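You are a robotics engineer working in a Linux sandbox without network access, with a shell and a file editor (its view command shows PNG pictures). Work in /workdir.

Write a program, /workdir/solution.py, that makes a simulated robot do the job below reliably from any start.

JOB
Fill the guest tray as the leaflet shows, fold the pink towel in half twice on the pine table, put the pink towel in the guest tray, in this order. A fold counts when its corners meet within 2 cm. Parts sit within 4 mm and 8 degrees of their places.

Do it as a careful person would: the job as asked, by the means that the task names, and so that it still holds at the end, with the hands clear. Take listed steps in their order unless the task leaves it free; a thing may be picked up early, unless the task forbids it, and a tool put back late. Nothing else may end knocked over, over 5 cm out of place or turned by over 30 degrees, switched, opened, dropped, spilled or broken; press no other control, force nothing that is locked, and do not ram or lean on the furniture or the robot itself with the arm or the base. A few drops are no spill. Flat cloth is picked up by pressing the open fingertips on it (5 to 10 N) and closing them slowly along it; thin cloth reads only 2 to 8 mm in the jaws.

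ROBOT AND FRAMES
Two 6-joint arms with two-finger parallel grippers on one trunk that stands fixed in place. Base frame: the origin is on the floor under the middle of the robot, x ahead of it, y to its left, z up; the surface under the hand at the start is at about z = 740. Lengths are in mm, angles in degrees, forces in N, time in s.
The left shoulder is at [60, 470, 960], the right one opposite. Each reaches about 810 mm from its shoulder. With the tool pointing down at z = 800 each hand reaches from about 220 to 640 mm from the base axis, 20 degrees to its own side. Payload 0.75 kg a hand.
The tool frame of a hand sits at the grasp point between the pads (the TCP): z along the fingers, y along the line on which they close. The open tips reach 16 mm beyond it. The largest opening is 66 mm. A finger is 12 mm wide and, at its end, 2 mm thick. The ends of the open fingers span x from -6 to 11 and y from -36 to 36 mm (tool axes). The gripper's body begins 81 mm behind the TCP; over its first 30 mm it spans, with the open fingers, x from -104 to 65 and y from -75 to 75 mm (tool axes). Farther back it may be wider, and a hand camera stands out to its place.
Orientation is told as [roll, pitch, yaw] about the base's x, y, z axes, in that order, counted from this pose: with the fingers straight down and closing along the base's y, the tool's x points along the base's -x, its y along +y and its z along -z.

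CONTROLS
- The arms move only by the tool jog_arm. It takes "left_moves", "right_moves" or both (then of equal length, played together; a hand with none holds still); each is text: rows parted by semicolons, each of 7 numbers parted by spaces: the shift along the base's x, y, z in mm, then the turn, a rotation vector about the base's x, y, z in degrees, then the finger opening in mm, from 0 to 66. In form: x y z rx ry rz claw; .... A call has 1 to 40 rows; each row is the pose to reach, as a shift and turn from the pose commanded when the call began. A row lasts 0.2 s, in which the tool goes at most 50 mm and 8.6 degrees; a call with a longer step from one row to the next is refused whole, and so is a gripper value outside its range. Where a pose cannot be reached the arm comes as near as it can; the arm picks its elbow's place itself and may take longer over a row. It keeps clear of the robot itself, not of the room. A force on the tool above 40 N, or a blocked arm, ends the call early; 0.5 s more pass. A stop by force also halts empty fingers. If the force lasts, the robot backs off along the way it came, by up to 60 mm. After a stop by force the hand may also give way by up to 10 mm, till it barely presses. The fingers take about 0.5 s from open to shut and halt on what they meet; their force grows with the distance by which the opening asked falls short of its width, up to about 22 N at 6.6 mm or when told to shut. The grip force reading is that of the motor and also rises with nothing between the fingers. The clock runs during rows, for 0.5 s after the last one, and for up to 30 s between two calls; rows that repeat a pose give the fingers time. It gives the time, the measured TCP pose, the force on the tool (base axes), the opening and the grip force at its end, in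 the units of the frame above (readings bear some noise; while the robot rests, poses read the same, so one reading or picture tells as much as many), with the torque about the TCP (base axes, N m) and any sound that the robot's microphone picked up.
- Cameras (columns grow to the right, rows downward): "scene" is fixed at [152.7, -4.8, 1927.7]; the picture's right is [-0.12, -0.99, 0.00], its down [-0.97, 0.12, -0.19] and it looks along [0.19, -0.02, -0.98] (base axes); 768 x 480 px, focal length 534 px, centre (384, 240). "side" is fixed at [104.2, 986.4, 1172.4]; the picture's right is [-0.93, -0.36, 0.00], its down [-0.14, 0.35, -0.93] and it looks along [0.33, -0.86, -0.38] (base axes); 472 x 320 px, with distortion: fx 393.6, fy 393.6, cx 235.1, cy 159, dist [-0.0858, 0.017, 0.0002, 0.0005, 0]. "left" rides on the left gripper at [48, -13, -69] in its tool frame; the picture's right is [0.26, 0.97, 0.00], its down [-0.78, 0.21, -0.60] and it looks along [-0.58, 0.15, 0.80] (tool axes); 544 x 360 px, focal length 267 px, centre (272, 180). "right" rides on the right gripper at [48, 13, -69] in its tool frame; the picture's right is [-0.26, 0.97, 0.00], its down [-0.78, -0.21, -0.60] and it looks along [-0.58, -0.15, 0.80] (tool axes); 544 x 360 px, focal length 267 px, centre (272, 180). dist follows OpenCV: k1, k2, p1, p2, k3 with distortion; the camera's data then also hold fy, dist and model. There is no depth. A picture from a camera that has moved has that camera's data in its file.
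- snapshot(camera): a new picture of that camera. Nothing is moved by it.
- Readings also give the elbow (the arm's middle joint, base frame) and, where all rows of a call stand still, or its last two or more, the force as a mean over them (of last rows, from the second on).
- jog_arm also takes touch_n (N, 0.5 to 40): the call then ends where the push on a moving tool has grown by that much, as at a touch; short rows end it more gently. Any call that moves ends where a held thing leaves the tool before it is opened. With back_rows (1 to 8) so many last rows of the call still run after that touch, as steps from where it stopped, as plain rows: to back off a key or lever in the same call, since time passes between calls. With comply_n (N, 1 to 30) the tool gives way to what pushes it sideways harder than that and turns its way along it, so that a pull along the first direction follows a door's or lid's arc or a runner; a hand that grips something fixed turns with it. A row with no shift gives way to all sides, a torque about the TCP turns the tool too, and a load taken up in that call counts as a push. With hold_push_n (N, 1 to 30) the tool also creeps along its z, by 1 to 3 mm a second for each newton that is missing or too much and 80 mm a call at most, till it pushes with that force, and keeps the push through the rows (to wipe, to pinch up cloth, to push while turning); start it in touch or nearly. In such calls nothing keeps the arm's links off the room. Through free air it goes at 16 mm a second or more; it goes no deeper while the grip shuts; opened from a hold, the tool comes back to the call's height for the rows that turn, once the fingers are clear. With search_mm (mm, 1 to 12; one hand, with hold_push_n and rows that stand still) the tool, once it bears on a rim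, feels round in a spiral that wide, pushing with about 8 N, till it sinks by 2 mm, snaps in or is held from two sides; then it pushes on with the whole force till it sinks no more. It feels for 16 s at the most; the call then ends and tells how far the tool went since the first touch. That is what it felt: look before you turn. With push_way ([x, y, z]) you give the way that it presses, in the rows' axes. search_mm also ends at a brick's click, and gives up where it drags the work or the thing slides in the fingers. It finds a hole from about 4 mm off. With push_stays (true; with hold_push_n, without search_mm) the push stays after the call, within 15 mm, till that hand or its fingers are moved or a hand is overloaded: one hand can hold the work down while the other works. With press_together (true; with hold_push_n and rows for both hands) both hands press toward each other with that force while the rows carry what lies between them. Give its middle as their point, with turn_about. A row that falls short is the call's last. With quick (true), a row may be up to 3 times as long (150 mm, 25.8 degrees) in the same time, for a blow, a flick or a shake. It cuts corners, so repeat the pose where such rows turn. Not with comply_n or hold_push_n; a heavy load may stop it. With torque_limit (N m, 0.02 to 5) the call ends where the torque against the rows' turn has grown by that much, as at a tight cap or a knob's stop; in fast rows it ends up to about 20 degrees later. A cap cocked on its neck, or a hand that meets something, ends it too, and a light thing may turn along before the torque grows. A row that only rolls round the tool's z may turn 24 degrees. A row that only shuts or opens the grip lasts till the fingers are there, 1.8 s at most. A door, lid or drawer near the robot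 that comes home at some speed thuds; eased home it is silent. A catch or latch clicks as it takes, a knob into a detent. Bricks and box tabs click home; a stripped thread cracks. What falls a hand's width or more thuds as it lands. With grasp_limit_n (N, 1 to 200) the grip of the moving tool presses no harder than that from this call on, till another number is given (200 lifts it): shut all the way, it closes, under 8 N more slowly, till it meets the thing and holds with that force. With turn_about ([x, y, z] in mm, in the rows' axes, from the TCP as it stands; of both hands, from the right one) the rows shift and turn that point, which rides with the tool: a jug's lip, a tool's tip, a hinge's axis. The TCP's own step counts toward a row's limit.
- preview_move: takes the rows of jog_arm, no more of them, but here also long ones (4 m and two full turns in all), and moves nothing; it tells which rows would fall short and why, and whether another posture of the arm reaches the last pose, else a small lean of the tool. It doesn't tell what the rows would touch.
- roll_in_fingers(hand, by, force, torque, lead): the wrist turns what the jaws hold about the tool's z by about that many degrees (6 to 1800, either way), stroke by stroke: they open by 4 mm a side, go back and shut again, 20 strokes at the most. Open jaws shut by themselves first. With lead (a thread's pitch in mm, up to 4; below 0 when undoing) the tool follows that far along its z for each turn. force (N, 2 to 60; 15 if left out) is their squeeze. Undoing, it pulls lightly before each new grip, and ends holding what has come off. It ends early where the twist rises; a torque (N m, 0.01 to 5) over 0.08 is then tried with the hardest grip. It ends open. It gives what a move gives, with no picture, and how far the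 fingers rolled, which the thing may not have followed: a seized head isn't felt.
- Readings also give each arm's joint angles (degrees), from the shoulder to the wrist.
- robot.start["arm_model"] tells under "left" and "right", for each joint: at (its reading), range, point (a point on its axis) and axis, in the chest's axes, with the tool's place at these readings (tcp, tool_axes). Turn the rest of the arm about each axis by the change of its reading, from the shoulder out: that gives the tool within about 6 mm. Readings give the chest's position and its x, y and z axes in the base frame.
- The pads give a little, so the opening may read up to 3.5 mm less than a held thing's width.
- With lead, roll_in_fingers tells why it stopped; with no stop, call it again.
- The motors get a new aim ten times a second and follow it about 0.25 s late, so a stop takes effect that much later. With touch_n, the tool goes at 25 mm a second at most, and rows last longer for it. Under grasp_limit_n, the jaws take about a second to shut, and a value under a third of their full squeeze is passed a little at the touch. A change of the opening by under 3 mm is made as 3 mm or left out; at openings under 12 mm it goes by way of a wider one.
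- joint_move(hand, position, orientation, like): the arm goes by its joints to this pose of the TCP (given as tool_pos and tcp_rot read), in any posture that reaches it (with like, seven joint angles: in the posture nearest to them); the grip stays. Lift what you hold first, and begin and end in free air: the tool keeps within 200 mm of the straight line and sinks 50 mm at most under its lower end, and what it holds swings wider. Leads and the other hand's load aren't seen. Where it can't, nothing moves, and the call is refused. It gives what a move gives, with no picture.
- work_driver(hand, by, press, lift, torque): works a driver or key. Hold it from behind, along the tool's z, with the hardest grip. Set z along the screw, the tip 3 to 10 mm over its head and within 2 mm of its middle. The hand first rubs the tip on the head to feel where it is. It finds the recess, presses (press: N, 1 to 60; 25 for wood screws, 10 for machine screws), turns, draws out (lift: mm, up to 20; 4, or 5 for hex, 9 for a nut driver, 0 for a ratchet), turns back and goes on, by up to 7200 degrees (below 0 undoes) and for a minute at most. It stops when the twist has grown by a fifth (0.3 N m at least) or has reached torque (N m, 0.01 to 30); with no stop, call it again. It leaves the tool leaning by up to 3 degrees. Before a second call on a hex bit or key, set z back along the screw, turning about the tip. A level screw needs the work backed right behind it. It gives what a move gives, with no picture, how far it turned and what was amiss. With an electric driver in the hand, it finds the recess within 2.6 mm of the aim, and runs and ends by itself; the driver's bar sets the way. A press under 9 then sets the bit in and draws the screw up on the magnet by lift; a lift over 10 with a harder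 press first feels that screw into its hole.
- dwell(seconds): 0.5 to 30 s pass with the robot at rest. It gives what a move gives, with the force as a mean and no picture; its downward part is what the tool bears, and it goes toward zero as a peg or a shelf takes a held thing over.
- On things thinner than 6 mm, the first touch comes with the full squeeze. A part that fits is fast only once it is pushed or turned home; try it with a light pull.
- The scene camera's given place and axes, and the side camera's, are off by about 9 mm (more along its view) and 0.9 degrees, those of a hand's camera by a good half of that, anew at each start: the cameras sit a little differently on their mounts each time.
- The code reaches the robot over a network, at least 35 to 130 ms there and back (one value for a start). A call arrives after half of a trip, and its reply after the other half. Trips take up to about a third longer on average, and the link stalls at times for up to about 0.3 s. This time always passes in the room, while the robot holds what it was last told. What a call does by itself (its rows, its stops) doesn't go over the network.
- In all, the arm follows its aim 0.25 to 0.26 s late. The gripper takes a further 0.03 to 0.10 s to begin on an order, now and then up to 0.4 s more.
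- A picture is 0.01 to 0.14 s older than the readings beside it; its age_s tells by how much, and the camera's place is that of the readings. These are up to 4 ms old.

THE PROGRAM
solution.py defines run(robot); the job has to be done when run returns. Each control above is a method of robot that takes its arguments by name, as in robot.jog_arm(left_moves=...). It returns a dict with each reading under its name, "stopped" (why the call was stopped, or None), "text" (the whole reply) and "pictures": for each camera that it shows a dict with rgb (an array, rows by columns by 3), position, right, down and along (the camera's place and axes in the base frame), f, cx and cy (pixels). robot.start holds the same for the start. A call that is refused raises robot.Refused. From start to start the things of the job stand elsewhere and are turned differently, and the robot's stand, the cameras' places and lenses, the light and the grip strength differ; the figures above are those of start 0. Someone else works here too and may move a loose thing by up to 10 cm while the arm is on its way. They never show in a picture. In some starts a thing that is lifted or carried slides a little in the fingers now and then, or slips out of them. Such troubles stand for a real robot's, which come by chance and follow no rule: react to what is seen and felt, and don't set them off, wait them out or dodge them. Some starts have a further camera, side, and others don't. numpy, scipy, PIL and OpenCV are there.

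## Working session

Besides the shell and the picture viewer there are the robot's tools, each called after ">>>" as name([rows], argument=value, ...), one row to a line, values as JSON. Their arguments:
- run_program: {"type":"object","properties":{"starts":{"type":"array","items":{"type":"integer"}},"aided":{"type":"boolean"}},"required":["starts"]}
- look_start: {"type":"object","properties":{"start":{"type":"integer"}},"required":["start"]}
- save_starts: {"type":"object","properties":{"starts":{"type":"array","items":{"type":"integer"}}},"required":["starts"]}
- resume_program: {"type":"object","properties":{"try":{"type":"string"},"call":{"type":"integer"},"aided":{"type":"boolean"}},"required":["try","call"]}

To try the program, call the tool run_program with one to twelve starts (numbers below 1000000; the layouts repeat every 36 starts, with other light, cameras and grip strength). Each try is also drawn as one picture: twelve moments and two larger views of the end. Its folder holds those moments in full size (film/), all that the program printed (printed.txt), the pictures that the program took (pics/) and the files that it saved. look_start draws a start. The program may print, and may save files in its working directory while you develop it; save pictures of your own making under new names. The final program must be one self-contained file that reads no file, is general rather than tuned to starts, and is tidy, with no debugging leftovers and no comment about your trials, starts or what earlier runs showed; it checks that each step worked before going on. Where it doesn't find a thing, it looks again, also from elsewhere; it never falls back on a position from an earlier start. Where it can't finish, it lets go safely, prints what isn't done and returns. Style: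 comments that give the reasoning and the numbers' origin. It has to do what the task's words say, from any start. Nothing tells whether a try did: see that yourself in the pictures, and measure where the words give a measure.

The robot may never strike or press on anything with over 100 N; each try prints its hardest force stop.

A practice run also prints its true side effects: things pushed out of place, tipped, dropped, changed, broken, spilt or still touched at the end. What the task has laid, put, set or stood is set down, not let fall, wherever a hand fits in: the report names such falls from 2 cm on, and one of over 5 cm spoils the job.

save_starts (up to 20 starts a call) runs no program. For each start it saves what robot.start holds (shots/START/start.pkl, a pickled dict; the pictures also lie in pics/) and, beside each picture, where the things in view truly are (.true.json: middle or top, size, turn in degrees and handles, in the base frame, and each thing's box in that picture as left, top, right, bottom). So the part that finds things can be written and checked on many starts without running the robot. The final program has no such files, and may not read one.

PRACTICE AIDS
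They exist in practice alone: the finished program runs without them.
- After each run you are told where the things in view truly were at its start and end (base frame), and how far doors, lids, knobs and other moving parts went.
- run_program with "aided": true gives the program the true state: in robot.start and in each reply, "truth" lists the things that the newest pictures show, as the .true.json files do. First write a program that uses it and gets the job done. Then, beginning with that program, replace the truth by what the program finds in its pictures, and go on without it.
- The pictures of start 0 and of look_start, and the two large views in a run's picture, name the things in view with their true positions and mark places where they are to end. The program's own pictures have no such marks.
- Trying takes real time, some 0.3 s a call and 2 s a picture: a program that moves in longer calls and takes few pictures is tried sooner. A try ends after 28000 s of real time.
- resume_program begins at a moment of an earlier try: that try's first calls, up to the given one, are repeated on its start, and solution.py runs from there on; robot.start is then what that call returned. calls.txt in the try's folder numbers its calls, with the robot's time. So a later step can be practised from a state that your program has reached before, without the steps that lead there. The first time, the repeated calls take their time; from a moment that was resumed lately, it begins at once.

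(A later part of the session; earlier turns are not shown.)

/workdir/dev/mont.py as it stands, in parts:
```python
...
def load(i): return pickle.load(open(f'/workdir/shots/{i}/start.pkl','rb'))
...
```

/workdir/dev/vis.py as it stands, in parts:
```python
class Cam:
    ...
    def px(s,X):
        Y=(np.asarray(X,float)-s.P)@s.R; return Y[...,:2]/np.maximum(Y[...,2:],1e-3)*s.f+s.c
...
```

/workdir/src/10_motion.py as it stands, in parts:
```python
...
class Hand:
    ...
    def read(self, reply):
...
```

View /workdir/view/a.png

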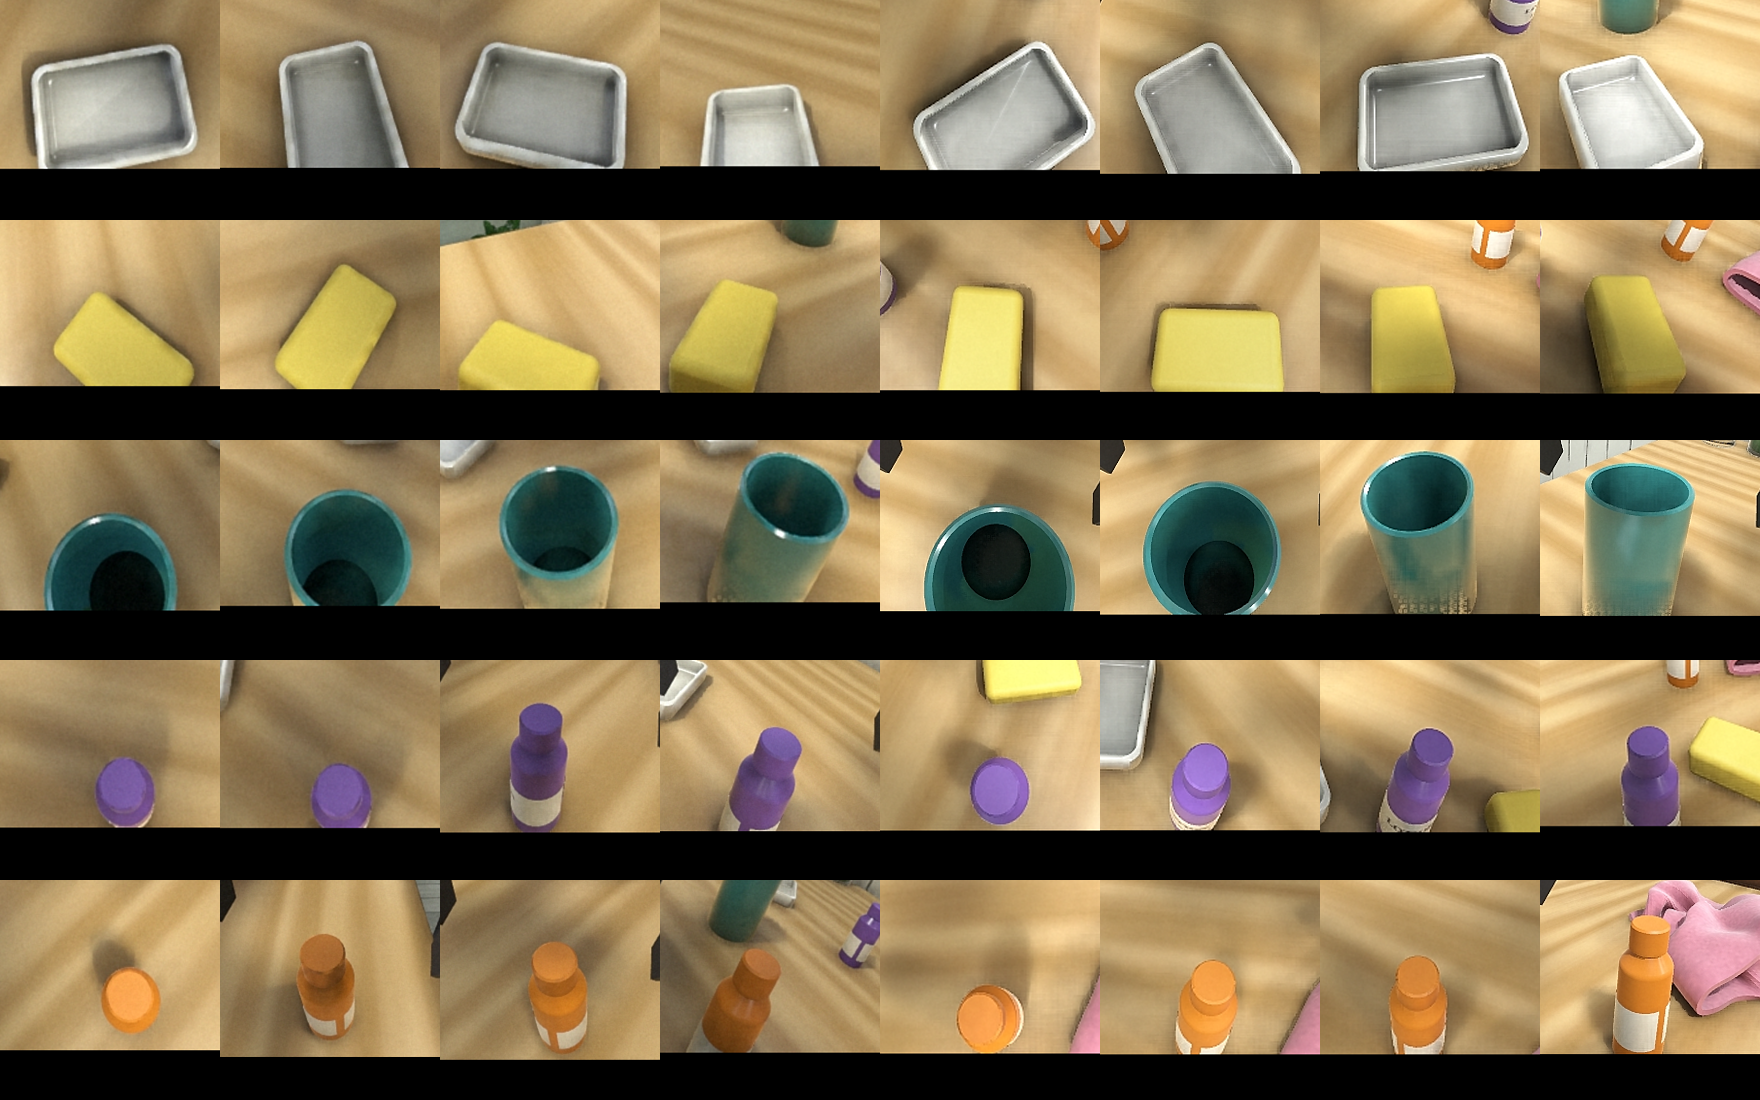

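```bash
cd /workdir && ls -la . src dev && cat src/10_motion.py
```

```text
.:
total 60
drwxr-xr-x 10 agent agent  4096 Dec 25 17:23 .
drwxr-xr-x 22 root  root   4096 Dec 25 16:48 ..
drwxr-xr-x  2 agent agent  4096 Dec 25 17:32 __pycache__
drwxr-xr-x  2 agent agent  4096 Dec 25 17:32 dev
drwxr-xr-x  2 agent agent  4096 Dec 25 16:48 pics
drwxr-xr-x 16 agent agent  4096 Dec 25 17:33 runs
drwxr-xr-x 38 agent agent  4096 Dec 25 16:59 shots
-rw-r--r--  1 agent agent 14923 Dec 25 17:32 solution.py
drwxr-xr-x  2 agent agent  4096 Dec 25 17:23 src
drwxr-xr-x  3 agent agent  4096 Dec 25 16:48 start0
drwxr-xr-x  2 agent agent  4096 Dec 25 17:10 view

dev:
total 56
drwxr-xr-x  2 agent agent 4096 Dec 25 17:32 .
drwxr-xr-x 10 agent agent 4096 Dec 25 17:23 ..
-rw-r--r--  1 agent agent 3421 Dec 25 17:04 base.py
-rwxr-xr-x  1 agent agent  208 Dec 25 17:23 build.sh
-rw-r--r--  1 agent agent 2393 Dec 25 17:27 exp1.py
-rw-r--r--  1 agent agent 1422 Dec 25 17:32 exp2.py
-rw-r--r--  1 agent agent  288 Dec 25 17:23 hooks.py
-rw-r--r--  1 agent agent  426 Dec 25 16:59 mont.py
-rw-r--r--  1 agent agent 1714 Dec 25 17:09 t1.py
-rw-r--r--  1 agent agent 2274 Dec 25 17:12 t2.py
-rw-r--r--  1 agent agent  834 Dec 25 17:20 t3.py
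-rw-r--r--  1 agent agent  616 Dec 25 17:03 tile.py
-rw-r--r--  1 agent agent 5502 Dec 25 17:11 vis.py

src:
total 24
drwxr-xr-x  2 agent agent  4096 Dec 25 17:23 .
drwxr-xr-x 10 agent agent  4096 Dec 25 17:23 ..
-rw-r--r--  1 agent agent 13213 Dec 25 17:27 10_motion.py
import copy
import itertools

import cv2
import numpy as np
from scipy import ndimage, optimize
from scipy.spatial import ConvexHull
from scipy.spatial.transform import Rotation

TABLE_Z = 740.0
UP = np.array([0.0, 0.0, 1.0])


class Failed(Exception):
    """A step that did not work out; the message says which."""


# --------------------------------------------------------------------------
# Geometry and kinematics
# --------------------------------------------------------------------------

DOWN = np.diag([-1.0, 1.0, -1.0])    # tool axes at roll = pitch = yaw = 0
# Link sizes, read off robot.start["arm_model"].
UPPER_ARM = np.array([60.0, 0.0, 300.0])
FOREARM = 300.0
WRIST_TO_TCP = 199.7
TIP = 16.0                           # the fingertips reach this far past the TCP
OPEN = 66.0


def unit(v):
    v = np.asarray(v, float)
    return v / (np.linalg.norm(v, axis=-1, keepdims=True) + 1e-12)


def norm(v):
    return float(np.linalg.norm(v))


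def wrap(angle, period=360.0):
    return (angle + period / 2) % period - period / 2


def heading(v):
    return float(np.degrees(np.arctan2(v[1], v[0])))


def toward(angle):
    a = np.radians(angle)
    return np.array([np.cos(a), np.sin(a), 0.0])


def at_height(p, z):
    return np.array([p[0], p[1], z], float)


def rot_z(angle):
    c, s = np.cos(np.radians(angle)), np.sin(np.radians(angle))
    return np.array([[c, -s, 0], [s, c, 0], [0, 0, 1]])


def rot_y(angle):
    c, s = np.cos(np.radians(angle)), np.sin(np.radians(angle))
    return np.array([[c, 0, s], [0, 1, 0], [-s, 0, c]])


def rot_vec(v):
    return cv2.Rodrigues(np.radians(np.asarray(v, float)))[0]


def turn_between(a, b):
    """Rotation vector in degrees, base axes, that takes axes a to axes b."""
    return Rotation.from_matrix(b @ a.T).as_rotvec(degrees=True)


def tool_axes(yaw, tilt=0.0, spin=0.0):
    """Fingers lean by tilt toward the heading yaw. Without spin they close
    level, across that heading, and the hand's camera looks along it."""
    return rot_z(yaw) @ rot_y(-tilt) @ rot_z(spin) @ DOWN


class Hand:
    """One arm: its kinematics, what has been learnt about its errors, and
    its latest readings."""

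    def __init__(self, name, start):
        self.name = name
        self.side = 1 if name == "left" else -1
        self.shoulder = (np.array(start["arm_model"][name]["point"][1])
                         + start["chest position"])
        self.zero = np.zeros(6)          # true joint angles minus read ones
        self.mount = np.zeros(6)         # the camera's turn and shift, tool axes
        self.lag = np.zeros(6)           # commanded joint angles minus read ones
        self.lag_bias = np.zeros((2, 6))
        self.opening = OPEN              # as commanded
        self.read(start)

    def read(self, reply):
        axes = Rotation.from_euler("xyz", reply[self.name + "_tcp_rot"], degrees=True).as_matrix() @ DOWN
        rough = np.delete(reply[self.name + "_joint angles"], 2)
        # The tool's pose is told more finely than the joints, except with the arm straight.
        fine = self.joints(reply[self.name + "_tool_pos"], axes, rough)
        self.q = fine if fine is not None and np.abs(fine - rough).max() < 1 else rough
        self.width = reply[self.name + "_width"]
        self.force = np.array(reply[self.name + "_contact_force"])

    def chain(self, q):
        """Elbow, wrist, TCP and tool axes at the joint angles q."""
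        axes = rot_z(-self.side * q[0]) @ rot_y(q[1])
        elbow = self.shoulder + axes @ UPPER_ARM
        axes = axes @ rot_y(q[2])
        wrist = elbow + FOREARM * axes[:, 2]
        axes = axes @ rot_z(-self.side * q[3]) @ rot_y(q[4]) @ rot_z(-self.side * q[5])
        return elbow, wrist, wrist + WRIST_TO_TCP * axes[:, 2], axes

    def tool(self, q):
        return self.chain(q)[2:]

    def joints(self, p, axes, like=None):
        """Joint angles for a tool pose, elbow up, or None beyond the reach."""
        w = np.asarray(p) - WRIST_TO_TCP * axes[:, 2] - self.shoulder
        d, upper = norm(w), norm(UPPER_ARM)
        if not 60 < d < upper + FOREARM:
            return None
        aim = np.degrees(np.arctan2(norm(w[:2]), w[2]))
        lift = aim - np.degrees(np.arccos((upper ** 2 + d * d - FOREARM ** 2) / (2 * upper * d))
                                + np.arctan2(UPPER_ARM[0], UPPER_ARM[2]))
        fore = aim + np.degrees(np.arccos((FOREARM ** 2 + d * d - upper ** 2) / (2 * FOREARM * d)))
        m = (rot_z(heading(w)) @ rot_y(fore)).T @ axes
        roll, pitch = heading(m[:, 2]), np.degrees(np.arccos(np.clip(m[2, 2], -1, 1)))
        spin = heading(((rot_z(roll) @ rot_y(pitch)).T @ m)[:, 0])
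        s = -self.side
        q = np.array([s * heading(w), lift, fore - lift, s * roll, pitch, s * spin])
        if like is not None and abs(wrap(q[3] - like[3])) > 90:
            q[3:] = wrap(q[3] + 180), -q[4], wrap(q[5] + 180)    # the mirrored wrist
        return q

    def can_reach(self, p, axes):
        """Within the joint ranges of arm_model by a margin, and off the
        straight elbow and straight wrist, where small moves need large turns."""
        q = self.joints(p, axes)
        if q is None:
            return False
        q = q - self.zero
        return bool(-45 < q[1] < 66 and 42 < q[2] < 160 and abs(q[3]) < 100
                    and 10 < q[4] < 120 and abs(q[5]) < 168)

    def leaned(self, p, axes):
        """These tool axes, leant away from the shoulder no more than it takes
        to bring p within reach. The wrist then comes up to 200 mm nearer."""
        outward = unit(np.asarray(p) - self.shoulder)
        pivot = unit(np.cross(axes[:, 2], outward))
        for angle in np.arange(0, np.degrees(np.arccos(np.clip(axes[:, 2] @ outward, -1, 1))) + 1):
            leant = rot_vec(angle * pivot) @ axes
            q = self.joints(p, leant)
            if q is not None and q[1] - self.zero[1] < 67.5 and q[2] > 39:
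                return leant
        raise Failed("the %s hand cannot reach %s" % (self.name, np.round(p)))

    def pose(self):
        """Where the TCP truly is, and the tool's axes."""
        return self.tool(self.q + self.zero)

    @property
    def place(self):
        return self.pose()[0]

    @property
    def axes(self):
        return self.pose()[1]

    def bearing(self, p):
        return heading(np.asarray(p)[:2] - self.shoulder[:2])

    def lag_band(self, q):
        """Command minus angle at which each joint slides backward (row 0) and
        forward (row 1). Measured by stepping the joints to and fro; the
        shoulder's share grows with the lever of the arm's weight."""
        elbow, wrist = self.chain(q)[:2]
        lever = norm((elbow - self.shoulder)[:2]) + norm((wrist - self.shoulder)[:2])
        return self.lag_bias + [[-0.17, -0.5 - 0.0033 * lever, -0.6, -0.17, -0.33, -0.12],
                                [0.17, 0.3 - 0.00103 * lever, 0.18, 0.17, 0.02, 0.2]]


def blend(a, b, t):
    """The pose a fraction t of the straight way from pose a to pose b."""
    return a[0] + t * (np.asarray(b[0]) - a[0]), rot_vec(t * turn_between(a[1], b[1])) @ a[1]


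def rows_needed(a, b, step, turn=7.0):
    return max(1, int(np.ceil(max(norm(np.asarray(b[0]) - a[0]) / step, norm(turn_between(a[1], b[1])) / turn))))


class Rig:
    """Moves the hands through true poses and takes pictures."""

    def __init__(self, robot):
        self.robot = robot
        self.left, self.right = Hand("left", robot.start), Hand("right", robot.start)
        self.hands = (self.left, self.right)
        self.stopped = None

    def note(self, reply):
        for hand in self.hands:
            hand.read(reply)
        self.stopped = reply["stopped"]
        self.time = reply["time"]

    def jump(self, hand, p, axes):
        """Go by the joints to a pose in free air. Unlike the rows, this order
        is absolute, so afterwards the commanded pose is known exactly."""
        command = hand.joints(p, hand.leaned(p, axes)) - hand.zero
        p, axes = hand.tool(command)
        angles = Rotation.from_matrix(axes @ DOWN).as_euler("xyz", degrees=True)
        self.note(self.robot.joint_move(hand=hand.name, position=p.tolist(), orientation=angles.tolist(),
                                        like=np.insert(command, 2, 0).tolist()))
        hand.lag = command - hand.q

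    def play(self, paths, free=True, **options):
        """Run each hand through its list of poses, one pose a row; a third
        entry in a pose sets the opening. Every joint is commanded ahead of
        its aim by the lag at which it begins to slide, since the dead band
        would otherwise cost up to 25 mm at the tool."""
        commands, ways = {}, {}
        for hand, path in paths.items():
            q, lag, way = hand.q, hand.lag, np.zeros(6)
            commands[hand] = [(*hand.tool(q + lag), hand.opening)]
            for pose in path:
                aim = hand.joints(pose[0], hand.leaned(pose[0], pose[1]), q + hand.zero) - hand.zero
                step = aim - q
                way = np.where(np.abs(step) > 0.06, np.sign(step), way)
                q = np.where(np.abs(step) > 0.06, aim, q)
                band = hand.lag_band(q)
                lag = np.where(way > 0, band[1], np.where(way < 0, band[0], np.clip(lag, *band)))
                opening = pose[2] if len(pose) > 2 else commands[hand][-1][2]
                commands[hand].append((*hand.tool(q + lag), opening))
            ways[hand] = (q + lag, way, q - hand.q)
        self.send(commands, options)
        for hand, (command, way, moved) in ways.items():
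            band = hand.lag_band(hand.q)
            hand.lag = command - hand.q
            if self.stopped or options.get("hold_push_n"):
                # The command was cut short; take the joints as still sliding.
                hand.lag = np.where(way > 0, band[1], band[0])
            elif free:
                for j in np.flatnonzero((np.abs(moved) > 1) & (way * moved > 0)):
                    k = int(way[j] > 0)
                    hand.lag_bias[k, j] += 0.2 * np.clip(hand.lag[j] - band[k, j], -0.6, 0.6)

    def send(self, commands, options):
        """Send lists of commanded poses, each beginning with the present one."""
        fine = {hand: poses[:1] for hand, poses in commands.items()}
        stretch = 3 if options.get("quick") else 1
        for k in range(1, len(next(iter(commands.values())))):
            # A row may go 50 mm and 8.6 degrees at most.
            n = max(rows_needed(c[k - 1], c[k], 49 * stretch, 8.4 * stretch) for c in commands.values())
            for hand, c in commands.items():
                fine[hand] += [(*blend(c[k - 1], c[k], i / n), c[k][2]) for i in range(1, n + 1)]
        for first in range(0, len(next(iter(fine.values()))) - 1, 40):
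            rows = {}
            for hand, poses in fine.items():
                p0, axes0, _ = poses[first]
                part = poses[first + 1:first + 41]
                rows[hand.name + "_moves"] = "; ".join(
                    " ".join("%.3f" % v for v in (*(p - p0), *turn_between(axes0, axes), opening))
                    for p, axes, opening in part)
                hand.opening = part[-1][2]
            self.note(self.robot.jog_arm(**rows, **options))
            if self.stopped:
                return

    def move(self, goals, step=35.0, free=True, **options):
        """Move in straight lines through each hand's list of poses, the hands
        in step, by about `step` mm a row, easing into the last pose."""
        paths = {hand: [] for hand in goals}
        last = {hand: hand.pose() for hand in goals}
        legs = len(next(iter(goals.values())))
        for k in range(legs):
            n = max(rows_needed(last[hand], poses[k], step) for hand, poses in goals.items())
            parts = np.arange(1, n + 1) / n
            if k == legs - 1 and max(norm(poses[k][0] - last[hand][0]) for hand, poses in goals.items()) > 12 * n:
                parts = np.insert(parts, n - 1, 1 - 0.3 / n)
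            for hand, poses in goals.items():
                paths[hand] += [blend(last[hand], poses[k], t) + tuple(poses[k][2:]) for t in parts]
                last[hand] = poses[k]
        self.play(paths, free, **options)

    def settle(self, goals, within=1.0, tries=3):
        """Step each hand onto its pose until it is no further off than `within`."""
        for _ in range(tries):
            off = {hand: [pose] for hand, pose in goals.items() if norm(hand.place - pose[0]) > within}
            if not off:
                return
            self.move(off, 20)

    def grip(self, openings, rows=3, **options):
        """Change the openings evenly over some rows; the arms keep their push."""
        commands = {}
        for hand, opening in openings.items():
            pose = hand.tool(hand.q + hand.lag)
            first = hand.width if opening > hand.opening else hand.opening
            commands[hand] = [(*pose, w) for w in np.linspace(np.clip(first, 0, OPEN), opening, rows + 1)]
        command = {hand: hand.q + hand.lag for hand in openings}
        self.send(commands, options)
        for hand in openings:
            hand.lag = command[hand] - hand.q
```

```bash
cd /workdir && cat dev/vis.py dev/hooks.py dev/build.sh dev/exp1.py
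```

```text
class Cam:
    def __init__(s,pic):
        s.P=np.array(pic['position'],float); R=np.array([pic['right'],pic['down'],pic['along']],float).T
        u,_,v=np.linalg.svd(R); s.R=u@v; s.f=pic['f']; s.c=np.array([pic['cx'],pic['cy']])-0.5; s.rgb=pic['rgb']
    def moved(s,d):
        import copy; c=copy.copy(s); c.R=Rot.from_rotvec(d[:3],degrees=True).as_matrix()@s.R; c.P=s.P+d[3:6]; return c
    def px(s,X):
        Y=(np.asarray(X,float)-s.P)@s.R; return Y[...,:2]/np.maximum(Y[...,2:],1e-3)*s.f+s.c
    def ray(s,uv):
        uv=(np.asarray(uv,float)-s.c)/s.f; return np.concatenate([uv,np.ones(uv.shape[:-1]+(1,))],-1)@s.R.T
    def hit(s,uv,z):
        r=s.ray(uv); return s.P+r*((z-s.P[2])/r[...,2:])
    def ortho(s,x0,x1,y0,y1,z,k=1,img=None):
        "picture-up = +x, picture-left=+y"
        xs=np.arange(x1,x0,-1/k); ys=np.arange(y1,y0,-1/k); X=np.stack([*np.meshgrid(xs,ys,indexing='ij'),np.full((len(xs),len(ys)),z)],-1)
        uv=s.px(X).astype(np.float32); return cv2.remap(s.rgb if img is None else img,uv[...,0],uv[...,1],cv2.INTER_CUBIC)
from scipy import ndimage as ndi
from scipy.optimize import least_squares
def line(a,b,n,step=6,trim=3):
    a,b=np.array(a,float),np.array(b,float); L=np.linalg.norm(b-a); t=np.linspace(trim,L-trim,max(2,int(L/step)))[:,None]/L
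    X=a+(b-a)*t; return X,np.tile((b-a)/L,(len(X),1)),np.tile(np.array(n,float),(len(X),1))
def ring(c,r,k):
    a=np.arange(k)*2*np.pi/k; n=np.stack([np.cos(a),np.sin(a),0*a],1); return np.array(c)+r*n,np.stack([-n[:,1],n[:,0],0*a],1),n
TP=dict(zi=11.5,bx=89.4,by=-95.8,br=28.3,sx=10.3,sy1=-74,sy2=-117.5,sr=16.3,rx0=-123.8,rx1=-35.7,ry0=-125.4,ry1=-65.8,ox=140,oy=146,oz=24)
def tray_edges(eye,m=TP,only=None):
    "eye in tray frame. points, tangents, dark->light normals"
    out=[]; ox,oy,oz=m['ox'],m['oy'],m['oz']
    for ax,sg in((0,1),(0,-1),(1,1),(1,-1)):
        h=(ox,oy); z=0 if eye[ax]*sg>h[ax] else oz
        a=np.array([0,0,z],float);a[ax]=sg*h[ax]; b=a.copy(); a[1-ax]=-h[1-ax]; b[1-ax]=h[1-ax]; n=np.zeros(3);n[ax]=sg
        X,T,N=line([*a],[*b],n,step=(ox if ax else oy)/20.5)
        out.append((X,T,N))
    z=m['zi']; ins=[ring([m['bx'],m['by'],z],m['br'],32),ring([m['sx'],m['sy1'],z],m['sr'],24),ring([m['sx'],m['sy2'],z],m['sr'],24)]
    x0,x1,y0,y1=m['rx0'],m['rx1'],m['ry0'],m['ry1']
    for a,b,n,k in(((x0,y0),(x1,y0),(0,-1),14.5),((x0,y1),(x1,y1),(0,1),14.5),((x0,y0),(x0,y1),(-1,0),10.5),((x1,y0),(x1,y1),(1,0),10.5)):
        ins.append(line([*a,z],[*b,z],[*n,0],step=np.hypot(a[0]-b[0],a[1]-b[1])/k))
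    X,T,N=[np.vstack(v) for v in zip(*out)]; Xi,Ti,Ni=[np.vstack(v) for v in zip(*ins)]
    top=Xi+(eye-Xi)*((oz-z)/(eye[2]-z)); ok=(abs(top[:,0])<131.5)&(top[:,1]>-137.5)&(top[:,1]<-53.5)
    return np.vstack([X,Xi]),np.vstack([T,Ti]),np.vstack([N,Ni]),np.r_[np.ones(len(X),bool),ok]
def normals(cam,X,T,N):
    u=cam.px(X); t=cam.px(X+T*.1)-u; n=np.stack([t[:,1],-t[:,0]],1); n/=np.linalg.norm(n,axis=1,keepdims=True)+1e-12
    return u,n*np.sign(((cam.px(X+N*.1)-u)*n).sum(1))[:,None]
def samp(img,uv): return ndi.map_coordinates(img,[uv[...,1],uv[...,0]],order=1,mode='nearest')
def lum(rgb): return cv2.GaussianBlur(rgb.astype(np.float32)@np.float32([.5,.5,0]),(0,0),.6)
def inside(cam,u,mask=None,m=3):
    H,W=cam.rgb.shape[:2]; ok=(u[...,0]>m)&(u[...,0]<W-1-m)&(u[...,1]>m)&(u[...,1]<H-1-m)
    if mask is not None: ok&=~mask[np.clip(u[...,1],0,H-1).astype(int),np.clip(u[...,0],0,W-1).astype(int)]
    return ok
def find_edges(L,u,n,reach):
    s=np.arange(-reach-1,reach+1.01,.5); pr=samp(L,u[:,None]+s[:,None]*n[:,None])
    g=(pr[:,3:]-pr[:,:-3]); rel=g/(pr[:,3:]+pr[:,:-3]+20); s=(s[3:]+s[:-3])/2
    k=np.clip((g*np.exp(-.5*(s/reach)**2)).argmax(1),1,len(s)-2); i=np.arange(len(k))
    for _ in range(2): k=np.clip(k+(g[i,k+1]>g[i,k])-1*(g[i,k-1]>g[i,k]),1,len(s)-2)
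    a,b,c=g[i,k-1],g[i,k],g[i,k+1]; off=s[k]+.5*np.clip((a-c)/(2*np.minimum(a-2*b+c,-1e-6)),-1,1)
    return u+off[:,None]*n,(rel[i,k]>.035)&(b>=a)&(b>=c)
def finger_mask(rgbs):
    m=np.max([r.max(2) for r in rgbs],0)<95; m=cv2.morphologyEx(m.astype(np.uint8),cv2.MORPH_OPEN,np.ones((3,3)))
    return cv2.dilate(m,np.ones((11,11)))>0
def coarse(cam,X,T,N,mask,span=9):
    L=np.log(lum(cam.rgb)+15); best=np.zeros(3)
    for sig,sp,st in((4,span,1.),(2,1.5,.5)):
        G=cv2.GaussianBlur(L,(0,0),sig); gy,gx=np.gradient(G); res=[]
        g=np.arange(-sp,sp+.01,st); rs=np.array([(a,b,c) for a in g for b in g for c in(g[::2] if sig==4 else g)])+best
        u,n=normals(cam,X,T,N); Y=(X-cam.P)@cam.R
        Z=np.einsum('nj,kji->kni',Y,Rot.from_rotvec(rs,degrees=True).as_matrix()); U=Z[...,:2]/np.maximum(Z[...,2:],1e-3)*cam.f+cam.c
        ok=inside(cam,U,mask); H,W=L.shape; i=np.clip(U[...,1]+.5,0,H-1).astype(int); j=np.clip(U[...,0]+.5,0,W-1).astype(int)
        sc=(np.clip((gx[i,j]*n[:,0]+gy[i,j]*n[:,1])*sig,-.15,.15)*ok).sum(1); best=rs[sc.argmax()]
    return cam.moved(np.r_[cam.R@best,0,0,0])
def fit_tray(cam,c,mask,m=TP):
    X,T,N,v=tray_edges(cam.P-c,m); cam=coarse(cam,X[v]+c,T[v],N[v],mask); L=lum(cam.rgb)
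    for reach in(8,6,4,3,2,2):
        eye=cam.P-c; X,T,N,v=tray_edges(eye,m); X=X+c; u,n=normals(cam,X,T,N); e,ok=find_edges(L,u,n,reach); ok&=v&inside(cam,u,mask)&((X-cam.P)@cam.R[:,2]>20)
        if ok.sum()<20: return None
        f=lambda d:np.r_[((cam.moved(d).px(X[ok])-e[ok])*n[ok]).sum(1),d[3:]/30]
        r=least_squares(f,np.zeros(6),loss='cauchy',f_scale=reach/5); cam=cam.moved(r.x)
    return dict(cam=cam,e=e,n=n,ok=ok,eye=eye,res=r.fun[:-3],J=r.jac)

# ---- dev hooks
import pickle, time
np.set_printoptions(linewidth=200,suppress=True,precision=1)
_log=open('log.txt','w')
def log(*a): print(*a,file=_log,flush=True)
def truth(r,name='pink towel'):
    for t in r.get('truth',[]):
        if t['name']==name and 'top' not in t: return t
#!/bin/bash
# build.sh [dev files appended after hooks]
cd /workdir; if [ $# -gt 0 ]; then cat src/*.py dev/hooks.py "$@" > solution.py; else cat src/*.py > solution.py; fi; python3 -m py_compile solution.py
def lean(hand,p,yaw=None,least=0):
    yaw=hand.bearing(p) if yaw is None else yaw
    for t in range(least,95,3):
        if hand.can_reach(p,tool_axes(yaw,t)): return tool_axes(yaw,t)
    raise Failed('reach %s'%p)
def run(robot):
    g=Rig(robot); L,R=g.left,g.right
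    R.zero=np.array([0.43,-0.11,-0.13,-1.46,1.06,1.11])
    def see(*cams):
        for c in cams: r=robot.snapshot(camera=c)
        t=truth(r); log('t',g.time,'towel',t and (t['own_corners'],t['lies_open']),'L',L.place,L.width,'R',R.place,R.width); return np.array(t['own_corners']) if t else None
    def go(goals,**k):
        g.move(goals,**k)
        for h,p in goals.items(): log(h.name,'err',h.place-p[-1][0],'lag',h.lag,'F',h.force,g.stopped)
    def pinch(h,p,axes,press=10):
        z=TABLE_Z+TIP*-axes[2,2]+6*np.hypot(*axes[:2,2])
        go({h:[(at_height(p,z+70),axes),(at_height(p,z+25),axes)]}); g.settle({h:(at_height(p,z+25),axes)})
        go({h:[(at_height(p,z-press),axes)]},step=10,free=False); see(h.name)
        g.grip({h:0},8); log('width',h.width,h.place); see(h.name)
    c=np.array(truth(robot.start)['own_corners']); mid=np.array(truth(robot.start)['centre'])
    g.jump(L,np.array([330,500,1050.]),tool_axes(0,0)); g.jump(R,np.array([400,-100,1000.]),tool_axes(40,20))
    p=c[2]+unit(mid-c[2])*18; a=lean(R,at_height(p,750))
    go({R:[(at_height(p,900),a)]})
    pinch(R,p,a)
    top=np.array([420,30,1290.]); go({R:[(at_height(p,950),a),(top,lean(R,top,least=60))]})
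    robot.dwell(seconds=1); see('left','side','scene')
    q=np.array([400,-150,800.]); go({R:[(np.array([380,150,1240.]),tool_axes(60,90)),(np.array([380,60,1100.]),tool_axes(60,60)),(np.array([400,-100,850.]),tool_axes(55,30)),(q,tool_axes(55,30))]},step=30)
    c=see('left','side','scene')
    p=c[0]+unit(q-c[0])*[1,1,0]*18; a=lean(L,at_height(p,750),-75)
    go({L:[(at_height(p,900),a)]}); pinch(L,p,a)
    hl,hr=np.array([480,350,1080.]),np.array([480,-130,1080.])
    go({L:[(at_height(p,900),a),(hl,tool_axes(-75,30))],R:[(at_height(q,900),R.axes),(hr,tool_axes(60,35))]})
    see('side','scene')
    go({L:[(hl+[0,15,0],L.axes)],R:[(hr-[0,15,0],R.axes)]},step=5); see('side','scene')
    go({L:[(np.array([500,400,980.]),tool_axes(-75,20)),(np.array([270,400,775.]),tool_axes(-75,0))],R:[(np.array([500,-90,980.]),tool_axes(60,35)),(np.array([270,-90,785.]),tool_axes(70,10))]},step=25)
    see('side','scene')
```

View /workdir/start0/pics/000_scene.png

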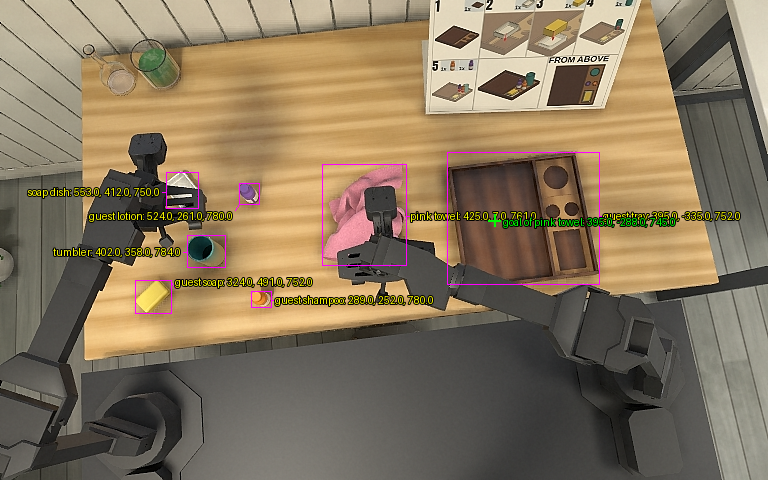

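```bash
cd /workdir && ls runs runs/009_start0 runs/009_start0/pics shots/0 shots/0/pics; cat dev/exp2.py; cat shots/0/pics/*scene*.true.json 2>/dev/null | head -c 3000
```

```text
runs:
003_start0
004_start0
004_start4
004_start7
005_start4
006_start7
007_start7
008_start7
009_start0
009_start22
009_start31
009_start33
009_start6
009_start9

runs/009_start0:
calls.txt
film
film.png
log.pkl
log.txt
pics
printed.txt
solution.py

runs/009_start0/pics:
000_left.json
000_left.png
000_right.json
000_right.png
000_scene.json
000_scene.png
000_side.json
000_side.png
003_scene.json
003_scene.png
006_left.json
006_left.png
007_right.json
007_right.png
010_left.json
010_left.png
011_right.json
011_right.png
013_left.json
013_left.png
014_right.json
014_right.png
016_left.json
016_left.png
017_right.json
017_right.png
019_left.json
019_left.png
020_right.json
020_right.png
025_left.json
025_left.png
028_left.json
028_left.png
030_left.json
030_left.png
033_left.json
033_left.png
035_left.json
035_left.png
038_left.json
038_left.png
040_left.json
040_left.png
043_left.json
043_left.png
045_left.json
045_left.png
048_left.json
048_left.png
050_left.json
050_left.png
052_left.json
052_left.png
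055_left.json
055_left.png
057_left.json
057_left.png
059_left.json
059_left.png
062_left.json
062_left.png
064_left.json
064_left.png
067_left.json
067_left.png
069_left.json
069_left.png
072_left.json
072_left.png

shots/0:
pics
start.pkl

shots/0/pics:
000_left.json
000_left.png
000_left.true.json
000_right.json
000_right.png
000_right.true.json
000_scene.json
000_scene.png
000_scene.true.json
000_side.json
000_side.png
000_side.true.json
def run(robot):
    g=Rig(robot); L,R=g.left,g.right; D=[]
    def see(c,tag):
        r=robot.snapshot(camera=c); h=L if c=='left' else R
        D.append(dict(tag=tag,cam=c,pic=r['pictures'][c],q=h.q.copy(),width=h.width,truth=r['truth']))
    T={t['name']:t for t in robot.start['truth'] if 'top' not in t}
    tray=np.array([t for t in robot.start['truth'] if t['name']=='guest tray' and 'top' in t][0]['top'])+[0,-47,0]
    g.jump(L,np.array([230,620,1020.]),tool_axes(20,0)); g.jump(R,np.array([230,-640,1020.]),tool_axes(-20,0)); see('scene','clear')
    g.move({L:[(np.array([480,380,960.]),tool_axes(0,-12))],R:[(np.array([330,tray[1]-270,900.]),tool_axes(-10,-20))]})
    for w in(66,52,38,24,10):
        g.grip({L:w,R:w}); see('left','finger'); see('right','finger')
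    g.grip({L:66,R:66}); g.move({R:[(np.array([230,-640,1020.]),tool_axes(-20,0))]})
    rng=np.random.default_rng(int(tray[1]+1000))
    for n in('soap dish','guest soap','tumbler','guest lotion','guest shampoo'):
        if n not in T: continue
        c=np.array(T[n]['centre']); k=0
        for _ in range(500):
            A=tool_axes(L.bearing(c)+rng.uniform(-60,60),[-10,5,20,35][k]+rng.uniform(-10,10),rng.uniform(-30,30)); p=c-A@[10,0,rng.uniform(90,170)]
            if p[2]<865 or not L.can_reach(p,A): continue
            g.move({L:[(p,A)]}); see('left',n); k+=1
            if k==4: break
    pickle.dump(D,open('log.pkl','wb'))
{"time_s": 0.0, "things": [{"name": "soap dish", "centre": [553.0, 412.0, 750.0], "size": [56.0, 85.0, 20.0], "yaw": -57.0, "tilt": 0, "foot_top_z": [740.0, 760.0], "box": [166, 172, 198, 208]}, {"name": "guest soap", "centre": [324.0, 491.0, 752.0], "size": [40.0, 66.0, 24.0], "yaw": -140.0, "tilt": 0, "foot_top_z": [740.0, 764.0], "box": [135, 280, 171, 313]}, {"name": "tumbler", "centre": [402.0, 358.0, 784.0], "size": [56.0, 55.0, 88.0], "yaw": -111.0, "tilt": 0, "foot_top_z": [740.0, 828.0], "box": [187, 235, 225, 267]}, {"name": "guest lotion", "centre": [524.0, 261.0, 780.0], "size": [30.0, 30.0, 79.0], "yaw": 113.0, "tilt": 0, "foot_top_z": [740.0, 819.0], "box": [239, 183, 259, 204]}, {"name": "guest shampoo", "centre": [289.0, 252.0, 780.0], "size": [30.0, 30.0, 79.0], "yaw": 27.0, "tilt": 0, "foot_top_z": [740.0, 819.0], "box": [251, 291, 271, 307]}, {"name": "pink towel", "centre": [425.0, 7.0, 761.0], "corners": [[366.0, 114.0, 758.0], [331.0, -71.0, 752.0], [562.0, -88.0, 743.0], [490.0, 88.0, 743.0]], "top_z": 802.0, "own_corners": [[326.0, -53.0, 743.0], [418.0, -70.0, 750.0], [562.0, -88.0, 743.0], [343.0, -20.0, 802.0]], "lies_open":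 0.28, "box": [322, 164, 406, 265]}, {"name": "pine table", "top": [565.0, -50.0, 740.0], "size": [1380.0, 700.0], "yaw": -90.0}, {"name": "guest tray", "top": [395.0, -288.0, 745.0], "size": [184.0, 266.0], "yaw": -90.0}, {"name": "guest tray", "centre": [395.0, -335.0, 752.0], "size": [292.0, 280.0, 24.0], "yaw": -90.0, "tilt": 0, "foot_top_z": [740.0, 764.0], "box": [447, 152, 599, 284]}]}
```

```bash
cd /workdir && cat > dev/leaf.py <<'E'
import numpy as np, cv2, pickle, json
from scipy.spatial.transform import Rotation as Rot
exec(open('dev/vis.py').read())
tiles=[]
for s in range(36):
    st=pickle.load(open(f'shots/{s}/start.pkl','rb')); cam=Cam(st['pictures']['scene'])
    T=json.load(open(f'shots/{s}/pics/000_scene.true.json'))['things']
    tray=[t for t in T if t['name']=='guest tray' and 'top' in t][0]['top']
    lf=[t for t in T if t['name']=='leaflet']
    x=tray[0]+190; y=tray[1]-47
    # front face approximated by a plane leaning back
    a=np.linspace(300,-260,420); b=np.linspace(290,0,218)
    X=np.stack(np.broadcast_arrays(x+b[:,None]*.34,y+a[None]*1,740+b[:,None]*.94),-1)
    uv=cam.px(X).astype(np.float32); im=cv2.remap(cam.rgb,uv[...,0],uv[...,1],cv2.INTER_CUBIC)
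    cv2.putText(im,str(s),(2,15),0,.6,(255,0,0),2); tiles.append(im)
for k in range(2):
    t=tiles[k*18:k*18+18]+[0*tiles[0]]*2
    cv2.imwrite(f'view/leaf{k}.png',np.vstack([np.hstack(t[i*4:i*4+4]) for i in range(5)])[...,::-1])
E
python3 dev/leaf.py
```

```text
(no output)
```

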